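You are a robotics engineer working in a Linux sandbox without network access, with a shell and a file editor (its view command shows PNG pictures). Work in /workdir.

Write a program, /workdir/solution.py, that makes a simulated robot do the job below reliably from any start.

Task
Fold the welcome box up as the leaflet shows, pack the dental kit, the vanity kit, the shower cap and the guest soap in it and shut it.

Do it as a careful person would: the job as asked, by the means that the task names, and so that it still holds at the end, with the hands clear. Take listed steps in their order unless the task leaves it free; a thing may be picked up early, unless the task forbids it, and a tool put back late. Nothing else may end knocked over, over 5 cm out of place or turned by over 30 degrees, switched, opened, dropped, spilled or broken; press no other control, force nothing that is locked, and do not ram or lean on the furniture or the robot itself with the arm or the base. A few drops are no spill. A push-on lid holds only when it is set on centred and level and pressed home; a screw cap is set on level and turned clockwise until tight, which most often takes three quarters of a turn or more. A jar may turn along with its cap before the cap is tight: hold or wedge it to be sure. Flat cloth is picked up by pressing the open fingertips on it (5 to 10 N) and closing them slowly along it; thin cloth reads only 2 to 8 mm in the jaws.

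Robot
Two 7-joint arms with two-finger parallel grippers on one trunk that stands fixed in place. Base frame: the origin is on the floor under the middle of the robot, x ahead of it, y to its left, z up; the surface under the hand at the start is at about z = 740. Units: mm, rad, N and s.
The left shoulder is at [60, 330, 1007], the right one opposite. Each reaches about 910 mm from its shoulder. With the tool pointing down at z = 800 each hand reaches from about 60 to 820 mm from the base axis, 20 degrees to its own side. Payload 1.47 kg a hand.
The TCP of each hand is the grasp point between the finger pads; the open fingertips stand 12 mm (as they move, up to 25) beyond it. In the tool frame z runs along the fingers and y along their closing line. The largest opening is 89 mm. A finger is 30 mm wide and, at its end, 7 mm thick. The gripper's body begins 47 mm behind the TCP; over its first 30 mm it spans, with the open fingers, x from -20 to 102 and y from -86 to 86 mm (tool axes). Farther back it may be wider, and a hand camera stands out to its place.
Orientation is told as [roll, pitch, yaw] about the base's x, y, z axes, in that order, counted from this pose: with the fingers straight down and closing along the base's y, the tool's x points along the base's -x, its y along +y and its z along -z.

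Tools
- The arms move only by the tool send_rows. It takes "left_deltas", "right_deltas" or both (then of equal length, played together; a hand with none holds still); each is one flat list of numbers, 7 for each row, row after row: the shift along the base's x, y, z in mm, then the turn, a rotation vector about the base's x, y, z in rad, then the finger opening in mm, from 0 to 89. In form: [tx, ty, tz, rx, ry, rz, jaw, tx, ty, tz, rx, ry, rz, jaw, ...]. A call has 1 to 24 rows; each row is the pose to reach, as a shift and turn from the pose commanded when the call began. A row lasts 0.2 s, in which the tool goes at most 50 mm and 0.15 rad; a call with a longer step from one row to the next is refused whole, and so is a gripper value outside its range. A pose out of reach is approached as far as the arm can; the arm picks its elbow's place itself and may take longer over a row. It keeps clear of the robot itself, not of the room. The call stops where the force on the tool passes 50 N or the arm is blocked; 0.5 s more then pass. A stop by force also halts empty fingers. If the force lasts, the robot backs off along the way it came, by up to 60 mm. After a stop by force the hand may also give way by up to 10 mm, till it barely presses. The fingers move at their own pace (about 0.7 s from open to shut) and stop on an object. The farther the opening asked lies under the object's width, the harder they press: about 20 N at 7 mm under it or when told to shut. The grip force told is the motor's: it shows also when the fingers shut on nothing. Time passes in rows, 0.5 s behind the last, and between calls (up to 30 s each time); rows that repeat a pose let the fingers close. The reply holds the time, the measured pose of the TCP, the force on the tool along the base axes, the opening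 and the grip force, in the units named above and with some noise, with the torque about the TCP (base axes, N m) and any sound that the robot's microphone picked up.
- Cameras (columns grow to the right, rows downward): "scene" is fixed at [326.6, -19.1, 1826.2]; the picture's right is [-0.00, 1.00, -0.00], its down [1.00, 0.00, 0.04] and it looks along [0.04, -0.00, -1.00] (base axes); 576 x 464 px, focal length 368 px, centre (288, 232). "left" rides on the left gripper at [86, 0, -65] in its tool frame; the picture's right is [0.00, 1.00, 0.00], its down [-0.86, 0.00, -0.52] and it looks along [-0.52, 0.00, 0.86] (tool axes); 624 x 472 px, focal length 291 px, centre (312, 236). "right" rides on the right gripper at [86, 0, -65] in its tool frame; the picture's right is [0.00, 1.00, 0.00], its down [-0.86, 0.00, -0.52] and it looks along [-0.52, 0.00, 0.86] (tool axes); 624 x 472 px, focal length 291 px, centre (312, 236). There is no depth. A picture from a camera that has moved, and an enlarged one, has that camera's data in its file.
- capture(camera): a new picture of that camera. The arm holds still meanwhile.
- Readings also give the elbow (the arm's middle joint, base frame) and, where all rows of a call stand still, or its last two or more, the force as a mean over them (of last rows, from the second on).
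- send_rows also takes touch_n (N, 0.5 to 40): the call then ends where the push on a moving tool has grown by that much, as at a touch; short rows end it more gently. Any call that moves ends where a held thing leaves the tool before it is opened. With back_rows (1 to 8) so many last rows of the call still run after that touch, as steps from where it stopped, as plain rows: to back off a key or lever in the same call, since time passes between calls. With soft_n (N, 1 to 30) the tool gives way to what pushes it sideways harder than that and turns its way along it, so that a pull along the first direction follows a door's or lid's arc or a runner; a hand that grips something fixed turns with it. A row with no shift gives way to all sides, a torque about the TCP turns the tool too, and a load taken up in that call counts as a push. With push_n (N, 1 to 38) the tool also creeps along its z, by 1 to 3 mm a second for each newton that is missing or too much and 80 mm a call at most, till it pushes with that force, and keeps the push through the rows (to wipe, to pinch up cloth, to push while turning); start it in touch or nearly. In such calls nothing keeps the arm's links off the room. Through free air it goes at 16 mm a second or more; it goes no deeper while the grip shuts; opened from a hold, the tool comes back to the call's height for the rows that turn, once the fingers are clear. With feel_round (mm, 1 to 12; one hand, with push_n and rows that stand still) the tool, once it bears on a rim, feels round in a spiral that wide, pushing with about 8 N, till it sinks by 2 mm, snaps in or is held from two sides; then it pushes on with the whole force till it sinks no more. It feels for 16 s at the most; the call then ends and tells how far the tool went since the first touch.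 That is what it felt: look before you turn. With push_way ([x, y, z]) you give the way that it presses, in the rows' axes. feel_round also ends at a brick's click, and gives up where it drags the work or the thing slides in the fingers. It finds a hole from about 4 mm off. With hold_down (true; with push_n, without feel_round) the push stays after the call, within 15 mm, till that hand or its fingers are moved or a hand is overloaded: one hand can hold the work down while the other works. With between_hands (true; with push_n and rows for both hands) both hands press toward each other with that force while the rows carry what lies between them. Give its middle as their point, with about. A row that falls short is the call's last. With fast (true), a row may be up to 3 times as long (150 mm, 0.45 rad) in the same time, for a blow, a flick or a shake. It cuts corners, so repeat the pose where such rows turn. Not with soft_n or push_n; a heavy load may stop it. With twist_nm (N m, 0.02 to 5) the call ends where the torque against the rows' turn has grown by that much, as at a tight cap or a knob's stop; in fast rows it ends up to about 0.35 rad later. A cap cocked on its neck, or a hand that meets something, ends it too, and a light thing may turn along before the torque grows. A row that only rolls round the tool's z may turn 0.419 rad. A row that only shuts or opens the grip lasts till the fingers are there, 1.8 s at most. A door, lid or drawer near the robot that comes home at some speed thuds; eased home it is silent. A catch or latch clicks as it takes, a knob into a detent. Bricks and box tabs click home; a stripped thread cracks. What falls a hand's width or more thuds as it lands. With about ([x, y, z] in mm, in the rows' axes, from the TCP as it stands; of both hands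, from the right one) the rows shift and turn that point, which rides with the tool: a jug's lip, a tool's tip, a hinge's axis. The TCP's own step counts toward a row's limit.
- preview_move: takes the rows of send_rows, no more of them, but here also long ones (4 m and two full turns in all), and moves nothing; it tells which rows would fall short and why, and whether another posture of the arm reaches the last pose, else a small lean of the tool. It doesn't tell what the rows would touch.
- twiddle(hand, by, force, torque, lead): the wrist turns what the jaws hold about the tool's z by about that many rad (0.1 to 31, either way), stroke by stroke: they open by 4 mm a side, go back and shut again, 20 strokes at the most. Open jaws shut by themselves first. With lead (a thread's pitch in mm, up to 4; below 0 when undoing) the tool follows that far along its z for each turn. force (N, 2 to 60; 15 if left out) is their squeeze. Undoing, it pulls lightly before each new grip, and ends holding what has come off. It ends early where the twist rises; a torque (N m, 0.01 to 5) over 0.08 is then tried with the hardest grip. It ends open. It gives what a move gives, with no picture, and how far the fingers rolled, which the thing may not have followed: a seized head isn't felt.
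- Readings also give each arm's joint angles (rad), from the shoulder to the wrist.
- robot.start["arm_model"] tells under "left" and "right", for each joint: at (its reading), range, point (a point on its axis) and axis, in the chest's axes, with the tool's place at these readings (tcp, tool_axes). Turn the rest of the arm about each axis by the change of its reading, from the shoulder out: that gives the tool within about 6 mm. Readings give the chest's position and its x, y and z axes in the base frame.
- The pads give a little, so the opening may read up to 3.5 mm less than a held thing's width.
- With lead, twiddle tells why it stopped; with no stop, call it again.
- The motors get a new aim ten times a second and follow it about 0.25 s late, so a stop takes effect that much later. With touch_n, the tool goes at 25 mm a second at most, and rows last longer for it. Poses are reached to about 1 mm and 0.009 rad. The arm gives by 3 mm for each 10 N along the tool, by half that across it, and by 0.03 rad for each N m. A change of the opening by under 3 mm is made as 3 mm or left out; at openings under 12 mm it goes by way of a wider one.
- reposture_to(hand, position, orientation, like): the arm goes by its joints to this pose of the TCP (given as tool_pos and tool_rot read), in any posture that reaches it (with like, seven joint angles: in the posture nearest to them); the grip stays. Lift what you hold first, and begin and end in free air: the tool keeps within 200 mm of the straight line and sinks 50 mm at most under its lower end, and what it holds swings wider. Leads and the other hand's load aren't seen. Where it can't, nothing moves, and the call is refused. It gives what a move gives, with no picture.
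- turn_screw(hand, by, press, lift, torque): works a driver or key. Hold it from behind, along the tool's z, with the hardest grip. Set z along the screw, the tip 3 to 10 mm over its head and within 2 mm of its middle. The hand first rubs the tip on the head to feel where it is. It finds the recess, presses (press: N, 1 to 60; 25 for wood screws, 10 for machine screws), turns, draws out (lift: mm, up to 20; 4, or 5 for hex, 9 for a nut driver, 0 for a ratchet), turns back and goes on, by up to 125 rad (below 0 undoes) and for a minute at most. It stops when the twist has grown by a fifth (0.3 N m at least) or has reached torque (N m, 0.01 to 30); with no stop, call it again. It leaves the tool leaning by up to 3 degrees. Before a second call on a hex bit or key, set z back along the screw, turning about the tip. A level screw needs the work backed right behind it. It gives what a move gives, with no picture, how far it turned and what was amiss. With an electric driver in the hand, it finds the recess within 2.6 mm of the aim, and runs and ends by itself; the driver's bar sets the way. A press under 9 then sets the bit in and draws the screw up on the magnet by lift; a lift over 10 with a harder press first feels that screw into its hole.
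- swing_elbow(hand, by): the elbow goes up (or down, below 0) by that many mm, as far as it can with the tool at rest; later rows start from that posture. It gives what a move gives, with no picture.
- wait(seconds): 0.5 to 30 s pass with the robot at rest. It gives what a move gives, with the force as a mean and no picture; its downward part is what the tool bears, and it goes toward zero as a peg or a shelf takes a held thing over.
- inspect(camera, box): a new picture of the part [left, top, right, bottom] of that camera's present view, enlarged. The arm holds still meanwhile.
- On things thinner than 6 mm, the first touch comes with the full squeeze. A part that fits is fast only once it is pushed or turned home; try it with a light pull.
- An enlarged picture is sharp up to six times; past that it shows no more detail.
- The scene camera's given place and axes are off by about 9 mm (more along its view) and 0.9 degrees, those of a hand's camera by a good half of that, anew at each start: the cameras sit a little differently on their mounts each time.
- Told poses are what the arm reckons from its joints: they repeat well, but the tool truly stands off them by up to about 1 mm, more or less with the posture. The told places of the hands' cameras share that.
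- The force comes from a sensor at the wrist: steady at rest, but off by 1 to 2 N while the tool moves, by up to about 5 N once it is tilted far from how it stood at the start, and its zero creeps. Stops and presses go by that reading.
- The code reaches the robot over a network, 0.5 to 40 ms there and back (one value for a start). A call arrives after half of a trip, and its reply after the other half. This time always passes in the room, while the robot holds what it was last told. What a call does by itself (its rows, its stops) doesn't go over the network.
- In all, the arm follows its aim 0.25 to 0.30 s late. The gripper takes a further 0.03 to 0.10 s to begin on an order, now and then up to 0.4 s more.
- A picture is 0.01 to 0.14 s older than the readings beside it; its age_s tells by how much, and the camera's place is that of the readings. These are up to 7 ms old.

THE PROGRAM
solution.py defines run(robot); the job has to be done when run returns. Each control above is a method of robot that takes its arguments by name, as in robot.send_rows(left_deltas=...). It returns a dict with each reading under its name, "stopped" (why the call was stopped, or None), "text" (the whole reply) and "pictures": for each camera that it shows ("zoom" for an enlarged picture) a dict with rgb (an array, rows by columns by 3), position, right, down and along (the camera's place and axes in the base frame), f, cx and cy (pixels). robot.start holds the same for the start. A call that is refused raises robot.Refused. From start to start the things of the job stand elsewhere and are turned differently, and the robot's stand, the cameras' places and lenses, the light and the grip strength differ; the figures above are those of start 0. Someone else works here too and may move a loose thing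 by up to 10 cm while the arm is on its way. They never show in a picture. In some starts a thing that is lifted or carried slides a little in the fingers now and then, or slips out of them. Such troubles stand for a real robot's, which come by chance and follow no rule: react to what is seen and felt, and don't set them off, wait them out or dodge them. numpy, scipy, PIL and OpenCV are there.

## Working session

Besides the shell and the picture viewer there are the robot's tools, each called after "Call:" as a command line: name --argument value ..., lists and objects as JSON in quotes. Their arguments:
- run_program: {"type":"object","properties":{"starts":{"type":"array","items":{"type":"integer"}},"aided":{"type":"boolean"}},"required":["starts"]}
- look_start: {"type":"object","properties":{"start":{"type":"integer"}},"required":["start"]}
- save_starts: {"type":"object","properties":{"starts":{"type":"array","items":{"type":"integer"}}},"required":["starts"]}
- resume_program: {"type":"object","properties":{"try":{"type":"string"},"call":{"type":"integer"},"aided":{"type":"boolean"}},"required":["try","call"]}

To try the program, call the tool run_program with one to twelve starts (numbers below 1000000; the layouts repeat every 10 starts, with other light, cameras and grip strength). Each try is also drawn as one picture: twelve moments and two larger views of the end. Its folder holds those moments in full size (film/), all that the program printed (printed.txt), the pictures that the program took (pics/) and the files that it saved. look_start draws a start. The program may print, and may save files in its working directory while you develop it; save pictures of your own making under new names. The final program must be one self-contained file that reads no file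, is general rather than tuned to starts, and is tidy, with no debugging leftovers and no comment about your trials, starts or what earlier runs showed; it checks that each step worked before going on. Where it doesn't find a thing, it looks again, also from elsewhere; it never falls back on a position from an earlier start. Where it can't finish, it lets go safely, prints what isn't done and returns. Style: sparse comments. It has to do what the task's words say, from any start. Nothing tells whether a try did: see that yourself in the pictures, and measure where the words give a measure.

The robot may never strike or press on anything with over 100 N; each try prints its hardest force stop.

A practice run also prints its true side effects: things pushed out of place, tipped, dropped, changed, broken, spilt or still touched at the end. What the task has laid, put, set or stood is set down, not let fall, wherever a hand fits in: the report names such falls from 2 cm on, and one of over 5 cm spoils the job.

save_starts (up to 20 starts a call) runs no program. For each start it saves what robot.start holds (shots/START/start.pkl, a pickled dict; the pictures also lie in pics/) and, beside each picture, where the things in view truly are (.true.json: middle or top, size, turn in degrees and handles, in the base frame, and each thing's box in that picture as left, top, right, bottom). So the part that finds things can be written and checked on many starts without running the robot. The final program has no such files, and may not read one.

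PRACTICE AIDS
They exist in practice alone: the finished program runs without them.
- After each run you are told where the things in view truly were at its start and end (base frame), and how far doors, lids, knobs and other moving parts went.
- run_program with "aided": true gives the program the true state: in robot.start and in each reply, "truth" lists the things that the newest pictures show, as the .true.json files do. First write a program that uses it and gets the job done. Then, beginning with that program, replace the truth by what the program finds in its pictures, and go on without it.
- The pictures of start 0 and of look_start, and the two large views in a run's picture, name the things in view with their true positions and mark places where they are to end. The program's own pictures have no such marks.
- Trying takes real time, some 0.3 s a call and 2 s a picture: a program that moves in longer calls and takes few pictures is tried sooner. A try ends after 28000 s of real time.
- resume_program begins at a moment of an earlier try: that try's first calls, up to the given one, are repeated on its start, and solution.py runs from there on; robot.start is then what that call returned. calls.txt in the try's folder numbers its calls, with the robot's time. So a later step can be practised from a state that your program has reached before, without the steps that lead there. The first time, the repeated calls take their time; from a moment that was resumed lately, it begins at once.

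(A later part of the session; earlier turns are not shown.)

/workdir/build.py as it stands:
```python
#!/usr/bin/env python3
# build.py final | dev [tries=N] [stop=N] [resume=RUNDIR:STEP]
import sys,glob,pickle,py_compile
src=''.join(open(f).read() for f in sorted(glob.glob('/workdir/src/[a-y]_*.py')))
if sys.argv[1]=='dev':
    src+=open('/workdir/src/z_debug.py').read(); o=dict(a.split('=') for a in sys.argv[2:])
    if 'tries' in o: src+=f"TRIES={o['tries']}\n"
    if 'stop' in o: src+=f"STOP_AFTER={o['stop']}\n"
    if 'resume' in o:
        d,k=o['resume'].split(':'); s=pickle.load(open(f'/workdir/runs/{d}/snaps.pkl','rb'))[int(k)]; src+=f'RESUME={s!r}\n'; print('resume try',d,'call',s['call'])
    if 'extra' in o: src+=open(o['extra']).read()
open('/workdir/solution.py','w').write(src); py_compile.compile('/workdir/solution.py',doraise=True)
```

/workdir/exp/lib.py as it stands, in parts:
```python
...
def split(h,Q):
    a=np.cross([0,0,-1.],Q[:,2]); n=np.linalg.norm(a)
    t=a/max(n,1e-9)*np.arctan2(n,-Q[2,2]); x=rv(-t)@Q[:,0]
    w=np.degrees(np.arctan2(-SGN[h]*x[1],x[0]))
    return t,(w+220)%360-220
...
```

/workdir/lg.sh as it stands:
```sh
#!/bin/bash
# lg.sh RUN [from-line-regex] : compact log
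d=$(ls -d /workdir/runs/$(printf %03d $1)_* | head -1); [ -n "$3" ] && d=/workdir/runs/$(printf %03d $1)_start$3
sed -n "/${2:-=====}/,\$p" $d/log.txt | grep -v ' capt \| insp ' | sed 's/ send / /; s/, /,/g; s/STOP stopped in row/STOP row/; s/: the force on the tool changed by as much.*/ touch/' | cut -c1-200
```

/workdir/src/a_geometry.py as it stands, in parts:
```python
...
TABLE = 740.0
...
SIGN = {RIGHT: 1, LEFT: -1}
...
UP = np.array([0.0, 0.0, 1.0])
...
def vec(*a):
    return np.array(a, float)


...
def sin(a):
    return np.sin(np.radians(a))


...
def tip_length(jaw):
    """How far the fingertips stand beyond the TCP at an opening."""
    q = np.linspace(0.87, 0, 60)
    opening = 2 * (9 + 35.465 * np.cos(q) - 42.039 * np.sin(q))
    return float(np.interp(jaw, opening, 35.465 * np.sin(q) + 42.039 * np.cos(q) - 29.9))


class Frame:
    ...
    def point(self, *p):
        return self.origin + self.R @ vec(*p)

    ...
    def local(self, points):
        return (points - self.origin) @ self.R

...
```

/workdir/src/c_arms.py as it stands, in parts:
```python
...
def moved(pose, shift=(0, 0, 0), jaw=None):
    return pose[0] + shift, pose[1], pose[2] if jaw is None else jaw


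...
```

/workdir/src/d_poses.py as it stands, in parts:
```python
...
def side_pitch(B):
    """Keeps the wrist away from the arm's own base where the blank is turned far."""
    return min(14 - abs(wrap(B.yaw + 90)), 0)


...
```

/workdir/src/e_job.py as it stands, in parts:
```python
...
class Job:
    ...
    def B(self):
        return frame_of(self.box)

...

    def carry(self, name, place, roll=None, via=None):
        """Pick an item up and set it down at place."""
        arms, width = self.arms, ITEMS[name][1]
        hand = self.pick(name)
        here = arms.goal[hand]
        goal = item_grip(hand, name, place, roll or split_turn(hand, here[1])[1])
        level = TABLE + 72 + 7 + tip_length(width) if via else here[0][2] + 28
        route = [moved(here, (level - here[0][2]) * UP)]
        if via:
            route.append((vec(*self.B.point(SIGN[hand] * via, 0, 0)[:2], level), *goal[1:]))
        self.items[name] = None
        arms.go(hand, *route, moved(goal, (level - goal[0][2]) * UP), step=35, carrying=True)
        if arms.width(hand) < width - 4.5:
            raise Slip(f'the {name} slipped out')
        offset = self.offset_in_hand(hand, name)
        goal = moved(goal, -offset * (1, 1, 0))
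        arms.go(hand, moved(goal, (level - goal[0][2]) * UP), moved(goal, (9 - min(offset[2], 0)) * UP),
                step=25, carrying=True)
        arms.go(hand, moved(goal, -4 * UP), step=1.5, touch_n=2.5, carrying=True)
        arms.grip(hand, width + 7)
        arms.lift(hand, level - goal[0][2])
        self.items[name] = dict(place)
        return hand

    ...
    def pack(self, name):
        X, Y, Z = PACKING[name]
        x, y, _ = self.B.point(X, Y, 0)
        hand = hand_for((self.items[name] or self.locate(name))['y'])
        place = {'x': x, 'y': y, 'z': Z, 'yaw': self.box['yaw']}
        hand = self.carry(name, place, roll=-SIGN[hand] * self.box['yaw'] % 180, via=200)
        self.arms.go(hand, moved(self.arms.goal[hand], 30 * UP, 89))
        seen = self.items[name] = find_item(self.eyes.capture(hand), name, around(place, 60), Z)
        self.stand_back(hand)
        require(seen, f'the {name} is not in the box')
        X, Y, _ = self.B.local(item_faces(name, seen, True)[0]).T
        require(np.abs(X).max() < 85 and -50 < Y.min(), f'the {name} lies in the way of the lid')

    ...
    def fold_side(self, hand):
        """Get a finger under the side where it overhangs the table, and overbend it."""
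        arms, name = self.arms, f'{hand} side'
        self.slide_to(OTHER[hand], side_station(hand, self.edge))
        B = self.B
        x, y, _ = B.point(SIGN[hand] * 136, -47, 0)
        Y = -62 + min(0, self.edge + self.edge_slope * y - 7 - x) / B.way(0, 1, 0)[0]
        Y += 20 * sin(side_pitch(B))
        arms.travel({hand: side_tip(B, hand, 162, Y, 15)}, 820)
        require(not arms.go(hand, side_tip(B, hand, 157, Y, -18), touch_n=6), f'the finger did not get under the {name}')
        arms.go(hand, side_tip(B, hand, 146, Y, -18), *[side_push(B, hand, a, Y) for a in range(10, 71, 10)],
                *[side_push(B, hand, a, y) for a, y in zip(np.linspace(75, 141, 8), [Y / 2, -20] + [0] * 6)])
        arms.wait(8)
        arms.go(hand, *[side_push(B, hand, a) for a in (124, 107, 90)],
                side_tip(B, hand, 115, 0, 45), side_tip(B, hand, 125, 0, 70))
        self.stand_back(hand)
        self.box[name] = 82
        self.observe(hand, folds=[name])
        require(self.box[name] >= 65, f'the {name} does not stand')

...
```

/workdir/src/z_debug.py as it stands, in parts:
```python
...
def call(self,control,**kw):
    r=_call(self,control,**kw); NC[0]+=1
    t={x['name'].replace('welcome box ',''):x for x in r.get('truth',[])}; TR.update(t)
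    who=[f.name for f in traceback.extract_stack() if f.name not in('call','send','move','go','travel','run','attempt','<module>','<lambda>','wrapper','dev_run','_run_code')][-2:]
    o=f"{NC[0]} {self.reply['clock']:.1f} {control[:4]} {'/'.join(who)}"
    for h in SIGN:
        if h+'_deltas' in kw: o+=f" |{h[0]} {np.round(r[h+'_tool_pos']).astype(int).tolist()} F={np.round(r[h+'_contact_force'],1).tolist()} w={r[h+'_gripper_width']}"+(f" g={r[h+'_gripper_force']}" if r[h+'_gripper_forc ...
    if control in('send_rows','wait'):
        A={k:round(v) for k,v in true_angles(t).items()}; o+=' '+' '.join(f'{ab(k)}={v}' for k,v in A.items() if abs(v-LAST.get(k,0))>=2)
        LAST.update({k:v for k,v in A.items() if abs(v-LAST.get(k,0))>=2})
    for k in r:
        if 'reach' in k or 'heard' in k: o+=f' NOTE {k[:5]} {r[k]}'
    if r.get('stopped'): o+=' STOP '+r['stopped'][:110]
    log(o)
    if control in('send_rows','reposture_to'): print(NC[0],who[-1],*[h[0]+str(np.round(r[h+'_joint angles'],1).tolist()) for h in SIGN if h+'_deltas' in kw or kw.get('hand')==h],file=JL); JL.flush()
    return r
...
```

```bash
cd /workdir && ./lg.sh 49 '===== 4' | sed -n '10,40p'
```

```text
172 279.6 _run_module_as_main/fold_front |r [363,-24,811] F=[-1.3,1.4,3.0] w=42.0 fro=90 top=74 inn=12 RS=87 RFE=96
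173 280.5 _run_module_as_main/fold_front |r [366,-24,805] F=[-1.2,-0.1,2.9] w=38.9 top=92 RS=90 RFE=93
174 281.5 _run_module_as_main/fold_front |r [367,-24,800] F=[-0.7,0.2,3.3] w=36.0 top=103 inn=14
175 282.4 _run_module_as_main/fold_front |r [368,-24,794] F=[0.6,-0.1,3.0] w=32.5 inn=29
176 283.4 _run_module_as_main/fold_front |r [367,-24,790] F=[1.2,-0.4,2.9] w=26.1 inn=45 RFE=91
177 284.3 _run_module_as_main/fold_front |r [368,-24,783] F=[0.9,-0.2,2.0] w=26.1 inn=52
178 285.3 _run_module_as_main/fold_front |r [368,-24,777] F=[3.1,0.0,4.6] w=21.5 inn=58
179 286.9 _run_module_as_main/fold_front |r [366,-24,778] F=[5.0,1.0,3.6] w=15.9 g=14.8 top=90 inn=77
180 288.2 _run_module_as_main/fold_front |r [366,-24,778] F=[4.4,1.1,3.5] w=15.7 g=14.1 
181 290.1 _run_module_as_main/fold_front |r [359,-24,777] F=[2.1,0.2,1.8] w=9.9 g=16.0 top=75 inn=101
182 292.0 _run_module_as_main/fold_front |r [361,-24,777] F=[0.1,-0.4,3.5] w=6.4 g=9.7 inn=106
183 293.2 _run_module_as_main/fold_front |r [360,-25,777] F=[-0.1,-0.2,0.2] w=24.9 top=81 inn=98
184 294.1 fold_front/lift |r [360,-24,847] F=[-0.2,-0.1,0.0] w=24.9 
185 295.5 fold_front/grip |l [446,99,767] F=[-0.7,1.1,3.4] w=30.7 
186 296.4 fold_front/lift |l [444,99,841] F=[-0.5,0.6,-1.1] w=29.9 
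187 300.0 fold_front/stand_back |r [457,-254,961] F=[-0.4,0.0,-0.1] w=88.4 |l [457,254,962] F=[0.2,-0.3,0.0] w=88.4 
188 303.6 repo stand_back/unwind
   OBS [427.4,-0.8,-90.5] err [0.0,0.3,-0.2] fro=89/90
===== 5 lock its tabs call 191
192 306.5 _run_module_as_main/lock_tabs |r [359,-10,828] F=[0.0,-0.1,0.0] w=0.0 g=15.2 
193 308.3 _run_module_as_main/lock_tabs |r [360,-10,818] F=[-0.4,-0.2,0.2] w=0.0 g=15.5 top=88 inn=91 LS=89 NOTE heard click,click STOP row 7 (right hand) touch
194 309.9 lock_tabs/bear_down |r [361,-10,818] F=[-1.6,-2.6,8.7] w=0.0 g=14.0 
195 311.4 lock_tabs/bear_down |r [361,-9,818] F=[-5.8,-7.3,25.4] w=0.0 g=14.5 
196 312.2 lock_tabs/lift |r [358,-11,836] F=[-0.4,-0.4,0.2] w=0.0 g=15.3 
197 315.4 lock_tabs/stand_back |r [458,-252,961] F=[-0.3,-0.2,-0.3] w=88.7 
   OBS [427.6,-0.4,-90.3] err [-0.1,0.5,0.0] 
END {'fro': 90,'top': 89,'inn': 90,'bac': 0,'RS': 89,'RW': 0,'RBE': 91,'LS': 89,'LW': 0,'LFE': 90,'LBE': 91} {'dental kit': ([298.0,115.0,9.0],0),'vanity kit': ([393.0,-39.0,9.0],0),'shower cap': ([-2
```

```bash
cd /workdir && ./lg.sh 48 '===== 7' 5 | head -90; grep -h INHAND runs/04*/log.txt | cut -c1-120 | tail -40
```

```text
===== 7 pack the dental kit call 261
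262 446.5 carry/pick |r [460,-346,832] F=[-0.7,-0.1,0.3] w=88.9 
   ITEM dental kit right ([459.26,-346.29,19.84,0.47,0.81],[1.3,-0.3,-0.2,0.0])
264 447.9 carry/pick |r [460,-346,790] F=[0.0,0.0,0.2] w=53.9 
265 449.4 carry/pick |r [460,-346,771] F=[-0.3,0.0,0.5] w=53.9 
266 450.8 pick/grip |r [460,-346,771] F=[-0.2,0.0,0.4] w=29.7 
267 456.7 pack/carry |r [510,-10,844] F=[-0.7,0.2,0.0] w=29.7 
   INHAND dental kit [-0.0,0.2,-1.4] ([-1.2,1.5,-0.6],0)
269 458.1 pack/carry |r [510,-11,785] F=[-0.7,0.2,-0.1] w=29.7 
270 460.6 pack/carry |r [510,-11,774] F=[-0.6,0.5,0.6] w=29.7  STOP row 10 (right hand) touch
271 461.8 carry/grip |r [510,-11,774] F=[-0.7,0.4,0.2] w=36.7 
272 463.5 carry/lift |r [510,-10,843] F=[-0.4,0.2,0.1] w=36.7 
273 464.8 _run_code/pack |r [510,-10,873] F=[-0.3,0.2,0.0] w=88.4 
   ITEM dental kit right ([509.81,-10.93,93.23,0.89,1.0],[0.8,-1.9,0.2,0.0])
275 467.0 pack/stand_back |r [500,-255,961] F=[-0.5,0.3,0.1] w=88.4 
===== 8 pack the vanity kit call 275
276 469.4 carry/pick |r [656,-337,831] F=[-0.1,0.1,0.3] w=88.9 
   ITEM vanity kit right ([656.04,-335.44,144.96,0.98,1.0],[2.0,-0.4,-0.0,0.0])
278 470.8 carry/pick |r [656,-336,788] F=[-0.7,0.1,0.5] w=65.6 
279 472.4 carry/pick |r [656,-336,771] F=[-0.2,0.1,0.2] w=65.6 
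280 473.7 pick/grip |r [656,-336,771] F=[-0.2,0.1,0.4] w=41.1 
281 477.3 pack/carry |r [459,-45,843] F=[-0.3,0.2,-0.1] w=41.1 
   INHAND vanity kit [-0.0,0.5,-1.6] ([-0.6,1.3,0.1],0)
283 478.7 pack/carry |r [458,-46,784] F=[-0.2,0.3,0.2] w=41.1 
284 481.1 pack/carry |r [458,-46,772] F=[-0.6,0.2,0.3] w=41.1  STOP row 9 (right hand) touch
285 482.2 carry/grip |r [458,-46,772] F=[-0.5,0.2,0.2] w=49.5 
286 483.2 carry/lift |r [458,-46,842] F=[-0.5,0.2,-0.3] w=49.5 
287 483.9 _run_code/pack |r [458,-46,872] F=[-0.7,-0.4,0.2] w=88.4 
   ITEM vanity kit right ([458.76,-46.34,93.14,0.96,0.84],[0.8,-1.3,0.1,0.0])
289 485.9 pack/stand_back |r [501,-254,962] F=[-0.2,-0.1,0.4] w=88.4 
290 487.1 repo stand_back/unwind
===== 9 pack the shower cap call 290
291 493.0 carry/pick |l [620,326,831] F=[0.4,0.0,0.1] w=88.9 
   ITEM shower cap left ([619.45,325.48,107.53,0.98,1.0],[-0.6,0.5,0.5,0.0])
293 494.4 carry/pick |l [619,326,789] F=[0.3,0.0,0.0] w=68.0 
294 496.0 carry/pick |l [620,325,772] F=[0.4,-0.1,0.1] w=68.0 
295 497.4 pick/grip |l [620,325,772] F=[0.2,-0.2,0.4] w=43.1 
296 502.7 pack/carry |l [468,194,844] F=[0.2,-0.1,0.0] w=43.1 
297 505.6 pack/carry |l [459,-44,843] F=[0.4,0.0,0.2] w=43.1 
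   INHAND shower cap [0.1,-1.9,-2.1] ([0.1,0.0,-0.6],0)
299 507.6 pack/carry |l [458,-43,802] F=[0.2,-0.1,0.2] w=43.1 
300 510.2 pack/carry |l [459,-43,792] F=[0.4,-0.1,0.6] w=43.1  STOP row 10 (left hand) touch
301 511.4 carry/grip |l [459,-43,792] F=[0.3,-0.1,0.2] w=50.4 
302 512.3 carry/lift |l [458,-43,844] F=[0.3,-0.1,0.0] w=50.4 
303 513.6 _run_code/pack |l [458,-43,874] F=[0.3,-0.1,0.1] w=88.4 
   ITEM shower cap left ([459.4,-44.23,92.84,0.98,0.96],[0.4,-1.2,-0.2,0.0])
305 516.1 pack/stand_back |l [501,254,961] F=[0.4,-0.4,0.2] w=88.4 
306 517.3 repo stand_back/unwind
===== 10 pack the guest soap call 306
307 521.1 carry/pick |l [488,338,830] F=[0.4,-0.1,0.4] w=88.4 
   ITEM guest soap left ([487.54,338.72,160.32,0.97,1.0],[0.5,-0.3,0.3,0.0])
309 522.5 carry/pick |l [487,339,789] F=[0.2,-0.2,0.2] w=63.6 
310 524.1 carry/pick |l [487,339,771] F=[0.1,-0.1,0.4] w=63.6 
311 526.0 pick/grip |l [487,339,771] F=[0.4,0.0,0.5] w=40.0 
312 528.9 pack/carry |l [470,247,843] F=[0.4,-0.1,0.3] w=34.3  STOP row 13 (left hand): the held thing left the tool; the commanded pose is now the measured one
313 529.6 let_go/stand_back |r [501,-254,961] F=[-0.4,-0.5,0.0] w=88.4 
314 531.1 let_go/grip |l [470,247,843] F=[0.4,-0.2,0.2] w=54.3 
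315 532.1 _run_code/let_go |l [470,248,923] F=[0.2,-0.1,-0.1] w=54.3 
316 534.1 let_go/stand_back |l [502,254,962] F=[0.5,-0.3,0.3] w=88.9 
END {'fro': 90,'top': 89,'inn': 90,'bac': 35,'lid': 0,'fla': 54,'RS': 89,'RW': 99,'RFE': 90,'RBE': 91,'LS': 89,'LW': 104,'LFE': 90,'LBE': 89} {'dental kit': ([-1.0,39.0,11.0],0),'vanity kit': ([32.0,-
   INHAND dental kit [0.0, 0.0, 0.0] ([-0.2, 0.0, -0.0], 0)
   INHAND dental kit [0.0, 0.0, 0.0] ([-0.7, -0.5, 0.9], 0)
   INHAND vanity kit [-0.1, 1.5, -0.3] ([-0.1, 0.2, 0.5], 0)
   INHAND shower cap [0.1, -1.4, -0.3] ([0.2, -0.7, 0.2], 0)
   INHAND guest soap [0.1, -1.4, -0.1] ([-0.3, -0.8, 0.9], 0)
   INHAND dental kit [0.1, 0.2, -1.7] ([0.3, 1.1, 0.4], 0)
   INHAND shower cap [0.1, 0.2, -0.1] ([0.2, 1.0, 0.2], 0)
   INHAND guest soap [0.5, -0.3, 0.7] ([0.6, -0.2, 0.4], 0)
   INHAND vanity kit [-1.4, 0.1, -0.8] ([-0.6, 0.1, 0.5], 0)
   INHAND shower cap [-0.7, -0.4, -0.6] ([0.0, 0.5, -0.7], 0)
   INHAND guest soap [-0.4, -1.0, 0.2] ([0.3, -0.2, 0.3], 0)
   INHAND dental kit [0.0, 1.3, -2.2] ([-0.2, 0.7, -0.9], 0)
   INHAND vanity kit [-0.0, -0.2, -0.8] ([-0.7, -1.1, -1.3], 0)
   INHAND shower cap [-0.0, -1.3, 0.0] ([0.3, -0.3, -0.1], 0)
   INHAND guest soap [-0.0, -1.1, 0.5] ([0.5, -0.7, -0.4], 0)
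   INHAND vanity kit [-0.4, 0.3, -1.2] ([-0.7, 0.1, 0.5], 0)
   INHAND dental kit [-1.1, -0.4, -1.5] ([-1.0, -0.7, -0.4], 0)
   INHAND guest soap [-0.3, -0.4, -1.4] ([-0.1, 0.1, -0.9], 0)
   INHAND shower cap [-0.8, -1.9, -1.8] ([-0.3, -0.2, -1.0], 0)
   INHAND guest soap [0.3, -0.2, 0.1] ([0.8, -0.4, -0.5], 0)
   INHAND vanity kit [-0.7, 0.0, -5.3] ([-0.9, 0.4, -4.8], 0)
   INHAND dental kit [0.0, 0.0, 0.0] ([-0.3, 0.1, -1.1], 0)
   INHAND vanity kit [-0.1, 1.8, -0.9] ([-0.8, 0.2, -0.7], 0)
   INHAND shower cap [0.1, -1.5, -0.7] ([-0.2, -0.7, -0.8], 0)
   INHAND guest soap [0.0, -0.2, 0.7] ([0.1, 0.0, -0.6], 0)
   INHAND vanity kit [-0.4, 0.3, -1.4] ([-1.6, 1.3, -0.3], 0)
   INHAND dental kit [0.2, 0.1, -0.9] ([-1.0, 0.2, 1.2], 0)
   INHAND dental kit [-0.0, 0.2, -1.4] ([-1.2, 1.5, -0.6], 0)
   INHAND vanity kit [-0.0, 0.5, -1.6] ([-0.6, 1.3, 0.1], 0)
   INHAND shower cap [0.1, -1.9, -2.1] ([0.1, 0.0, -0.6], 0)
```

```bash
cd /workdir && ls runs/048_start5 runs/048_start5/pics | head -150 | tr '\n' ' '; cat runs/048_start5/printed.txt; tail -5 runs/048_start5/calls.txt | cut -c1-400; cat mont.py tv.py
```

```text
runs/048_start5: calls.txt film film.png joints.txt log.txt obs.pkl pics printed.txt snaps.pkl solution.py  runs/048_start5/pics: 000_left.json 000_left.png 000_right.json 000_right.png 000_scene.json 000_scene.png 002_scene.json 002_scene.png 003_zoom.json 003_zoom.png 005_right.json 005_right.png 009_right.json 009_right.png 011_right.json 011_right.png 014_right.json 014_right.png 019_left.json 019_left.png 023_left.json 023_left.png 025_left.json 025_left.png 028_left.json 028_left.png 033_right.json 033_right.png 039_right.json 039_right.png 048_right.json 048_right.png 054_right.json 054_right.png 066_zoom.json 066_zoom.png 067_right.json 067_right.png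 070_zoom.json 070_zoom.png 071_right.json 071_right.png 075_zoom.json 075_zoom.png 076_right.json 076_right.png 086_zoom.json 086_zoom.png 087_right.json 087_right.png 091_zoom.json 091_zoom.png 092_right.json 092_right.png 093_scene.json 093_scene.png 094_zoom.json 094_zoom.png 098_zoom.json 098_zoom.png 099_right.json 099_right.png 100_scene.json 100_scene.png 101_zoom.json 101_zoom.png 111_zoom.json 111_zoom.png 112_right.json 112_right.png 114_zoom.json 114_zoom.png 115_right.json 115_right.png 117_zoom.json 117_zoom.png 118_right.json 118_right.png 121_zoom.json 121_zoom.png 122_right.json 122_right.png 130_zoom.json 130_zoom.png 131_right.json 131_right.png 140_zoom.json 140_zoom.png 141_right.json 141_right.png 148_zoom.json 148_zoom.png 149_left.json 149_left.png 151_zoom.json 151_zoom.png 152_left.json 152_left.png 161_zoom.json 161_zoom.png 162_left.json 162_left.png 164_zoom.json 164_zoom.png 165_left.json 165_left.png 167_zoom.json 167_zoom.png 168_left.json 168_left.png 177_zoom.json 177_zoom.png 178_left.json 178_left.png 180_zoom.json 180_zoom.png 181_left.json 181_left.png 183_zoom.json 183_zoom.png 184_left.json 184_left.png 203_zoom.json 203_zoom.png 204_right.json 204_right.png 219_zoom.json 219_zoom.png 220_left.json 220_left.png 221_right.json 221_right.png 226_zoom.json 226_zoom.png 227_right.json 227_right.png 249_zoom.json Trying to pack the guest soap: the grip was lost.
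Not done: pack the guest soap
edge 326.0 end {'fro': 90, 'top': 89, 'inn': 90, 'bac': 35, 'lid': 0, 'fla': 54, 'RS': 89, 'RW': 99, 'RFE': 90, 'RBE': 91, 'LS': 89, 'LW': 104, 'LFE': 90, 'LBE': 89}
315 532.1 s send_rows
316 534.1 s send_rows
317 534.1 s capture
318 534.1 s capture
319 534.1 s capture
import sys, glob, cv2, numpy as np
# mont.py run pattern cols [scale] [idx...]
run=glob.glob(f'/workdir/runs/{int(sys.argv[1]):03d}_*')[0]
pat=sys.argv[2]; cols=int(sys.argv[3]); sc=float(sys.argv[4]) if len(sys.argv)>4 else 1
fs=sorted(glob.glob(f'{run}/{pat}.png'))
if len(sys.argv)>5:
    idx=eval('np.arange(len(fs))['+sys.argv[5]+']'); fs=[fs[i] for i in idx]
W,H=int(576*sc),int(464*sc)
ims=[]
for f in fs:
    im=cv2.resize(cv2.imread(f),(W,H),interpolation=cv2.INTER_AREA if sc<1 else cv2.INTER_CUBIC)
    im=(255*(im/255.)**0.7).astype(np.uint8)
    cv2.putText(im,f.split('/')[-1][:-4],(4,16),0,0.5,(0,255,255),1); ims.append(im)
while len(ims)%cols: ims.append(np.zeros((H,W,3),np.uint8))
cv2.imwrite('/workdir/tmp/m.png',np.vstack([np.hstack(ims[i:i+cols]) for i in range(0,len(ims),cols)]))
print(len(fs))
import json,pickle,glob,sys
from PIL import Image
exec(''.join(open(f).read() for f in sorted(glob.glob('/workdir/src/[a-y]_*.py'))))
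def rundir(n,s=None): return sorted(glob.glob(f'/workdir/runs/{n:03d}_start{"*" if s is None else s}'))[0]
def loadpic(d,name,mounts):
    j=json.load(open(f'{d}/pics/{name}.json')); rgb=np.array(Image.open(f'{d}/pics/{name}.png').convert('RGB'))
    cam=name.split('_')[1]; cam='scene' if cam=='zoom' else cam
    return View({**j,'rgb':rgb},cam,mounts)
```

```bash
cd /workdir && python3 - <<'E'
import cv2,numpy as np,glob
d='runs/048_start5/pics/'
fs=[d+n+'.png' for n in ('268_right','288_right','304_left','317_scene','318_right','319_left')]
ims=[cv2.resize(cv2.imread(f),(576,448)) for f in fs]
ims=[(255*(im/255.)**0.75).astype(np.uint8) for im in ims]
cv2.imwrite('tmp/m.png',np.vstack([np.hstack(ims[:3]),np.hstack(ims[3:])]))
E
```

```text
[ WARN:0@0.011] global loadsave.cpp:275 findDecoder imread_('runs/048_start5/pics/268_right.png'): can't open/read file: check file path/integrity
Traceback (most recent call last):
  File "<stdin>", line 4, in <module>
cv2.error: OpenCV(4.12.0) /io/opencv/modules/imgproc/src/resize.cpp:4208: error: (-215:Assertion failed) !ssize.empty() in function 'resize'
```

View /workdir/tmp/m.png

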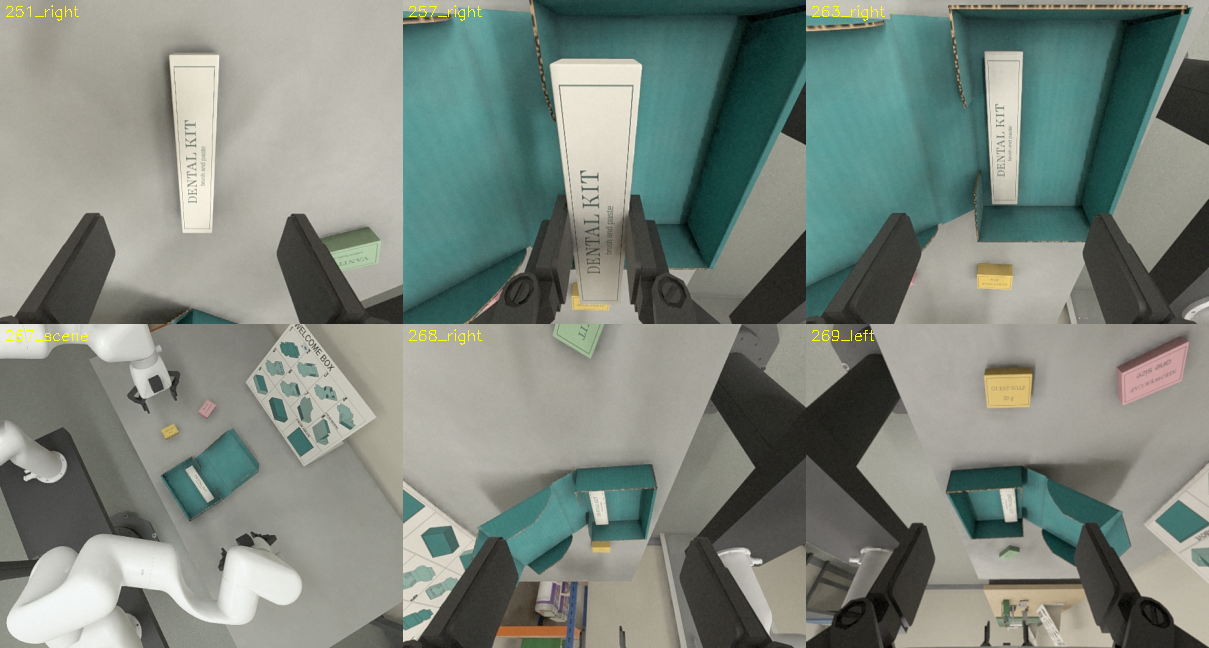

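```bash
cd /workdir && ls runs/048_start5/pics/*.png | tail -14 | xargs -n1 basename | tr '\n' ' '; python3 - <<'E'
import cv2,numpy as np,glob
fs=sorted(glob.glob('/workdir/runs/048_start5/pics/*.png'))[-9:]
ims=[cv2.resize(cv2.imread(f),(460,356)) for f in fs]
ims=[(255*(im/255.)**0.75).astype(np.uint8) for im in ims]
for im,f in zip(ims,fs): cv2.putText(im,f.split('/')[-1][:-4],(4,16),0,0.5,(0,255,255),1)
cv2.imwrite('tmp/m.png',np.vstack([np.hstack(ims[i:i+3]) for i in (0,3,6)]))
E
```

```text
300_right.png 302_right.png 308_right.png 314_right.png 317_right.png 322_right.png 329_right.png 333_left.png 339_left.png 346_left.png 350_left.png 359_scene.png 360_right.png 361_left.png 
```

View /workdir/tmp/m.png

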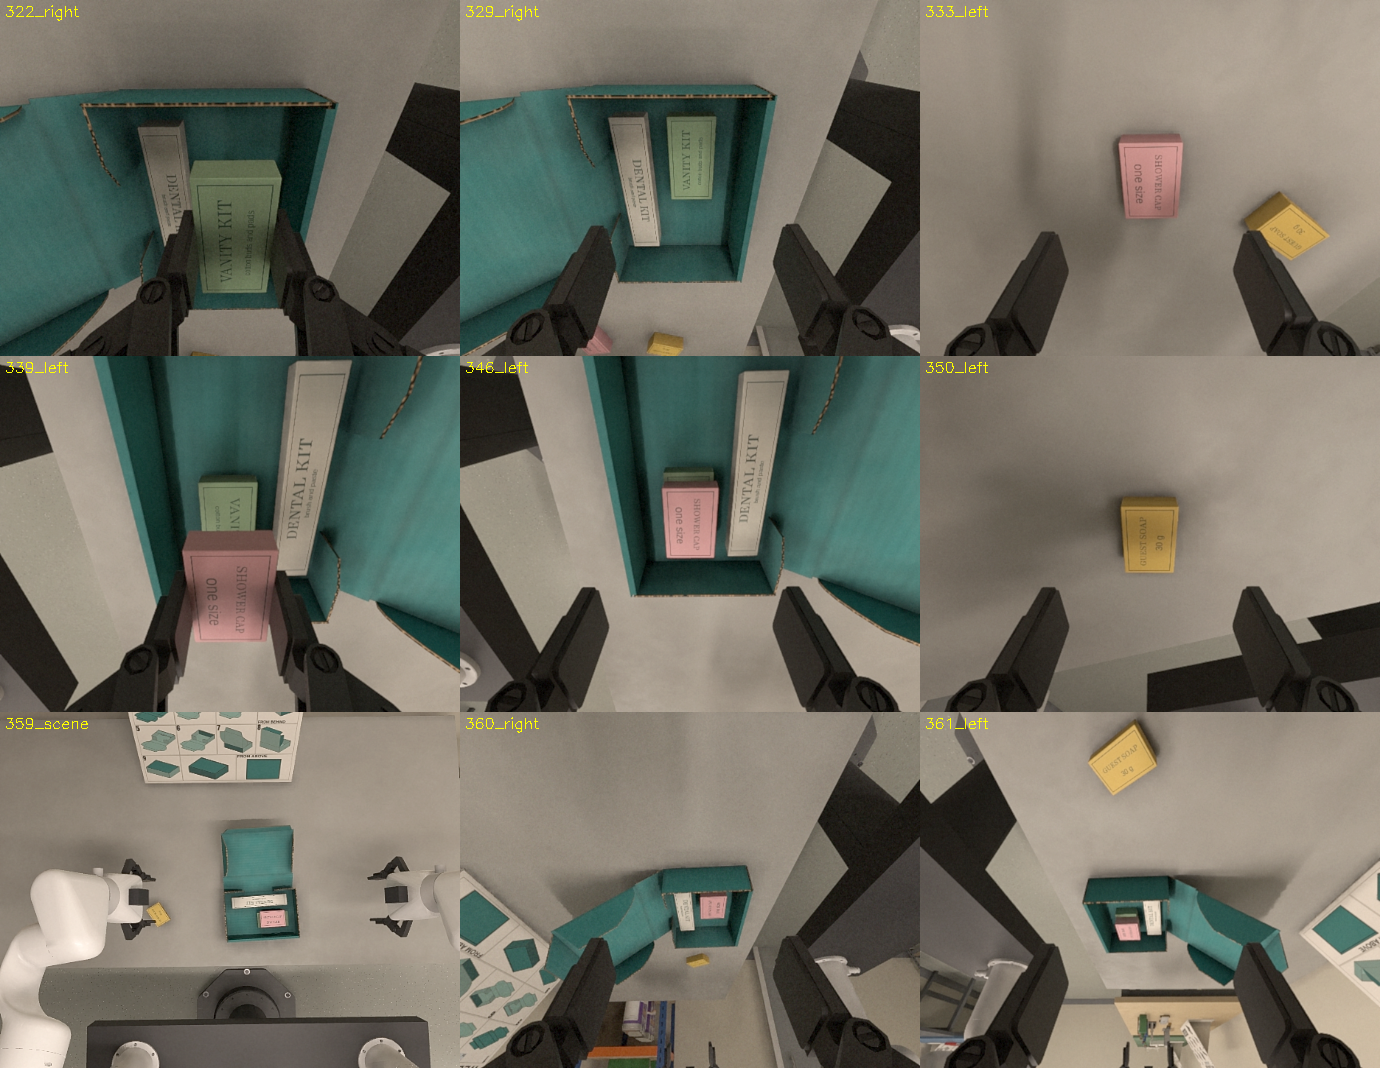

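```bash
cd /workdir && python3 - <<'E'
p='src/e_job.py'; s=open(p).read()
def rep(a,b):
    global s
    assert s.count(a)==1,(s.count(a),a)
    s=s.replace(a,b)
rep("""        Y += 20 * sin(side_pitch(B))
""","""        Y += 20 * sin(side_pitch(B))
        overbend = np.linspace(75, 141 + side_pitch(B) / 4, 8)
""")
rep("zip(np.linspace(75, 141, 8), [Y / 2, -20] + [0] * 6)","zip(overbend, [Y / 2, -20] + [0] * 6)")
rep('''    def carry(self, name, place, roll=None, via=None):
        """Pick an item up and set it down at place."""
''','''    def carry(self, name, place, roll=None, over_wall=False):
        """Pick an item up and set it down at place."""
''')
rep("""        level = TABLE + 72 + 7 + tip_length(width) if via else here[0][2] + 28
        route = [moved(here, (level - here[0][2]) * UP)]
        if via:
            route.append((vec(*self.B.point(SIGN[hand] * via, 0, 0)[:2], level), *goal[1:]))
""","""        level = here[0][2] + 28
        route = [moved(here, 28 * UP)]
        if over_wall:
            beside = self.B.point(SIGN[hand] * 200, self.B.local(goal[0])[1], level - TABLE)
            route += [(beside, *goal[1:]), (beside + 40 * UP, *goal[1:])]
            level += 40
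""")
rep("via=200)","over_wall=True)")
open(p,'w').write(s)
p='src/z_debug.py'; s=open(p).read()
s=s.replace("'_run_code')","'_run_code','_run_module_as_main')")
open(p,'w').write(s)
E
./build.py dev tries=2
```

```text
(no output)
```

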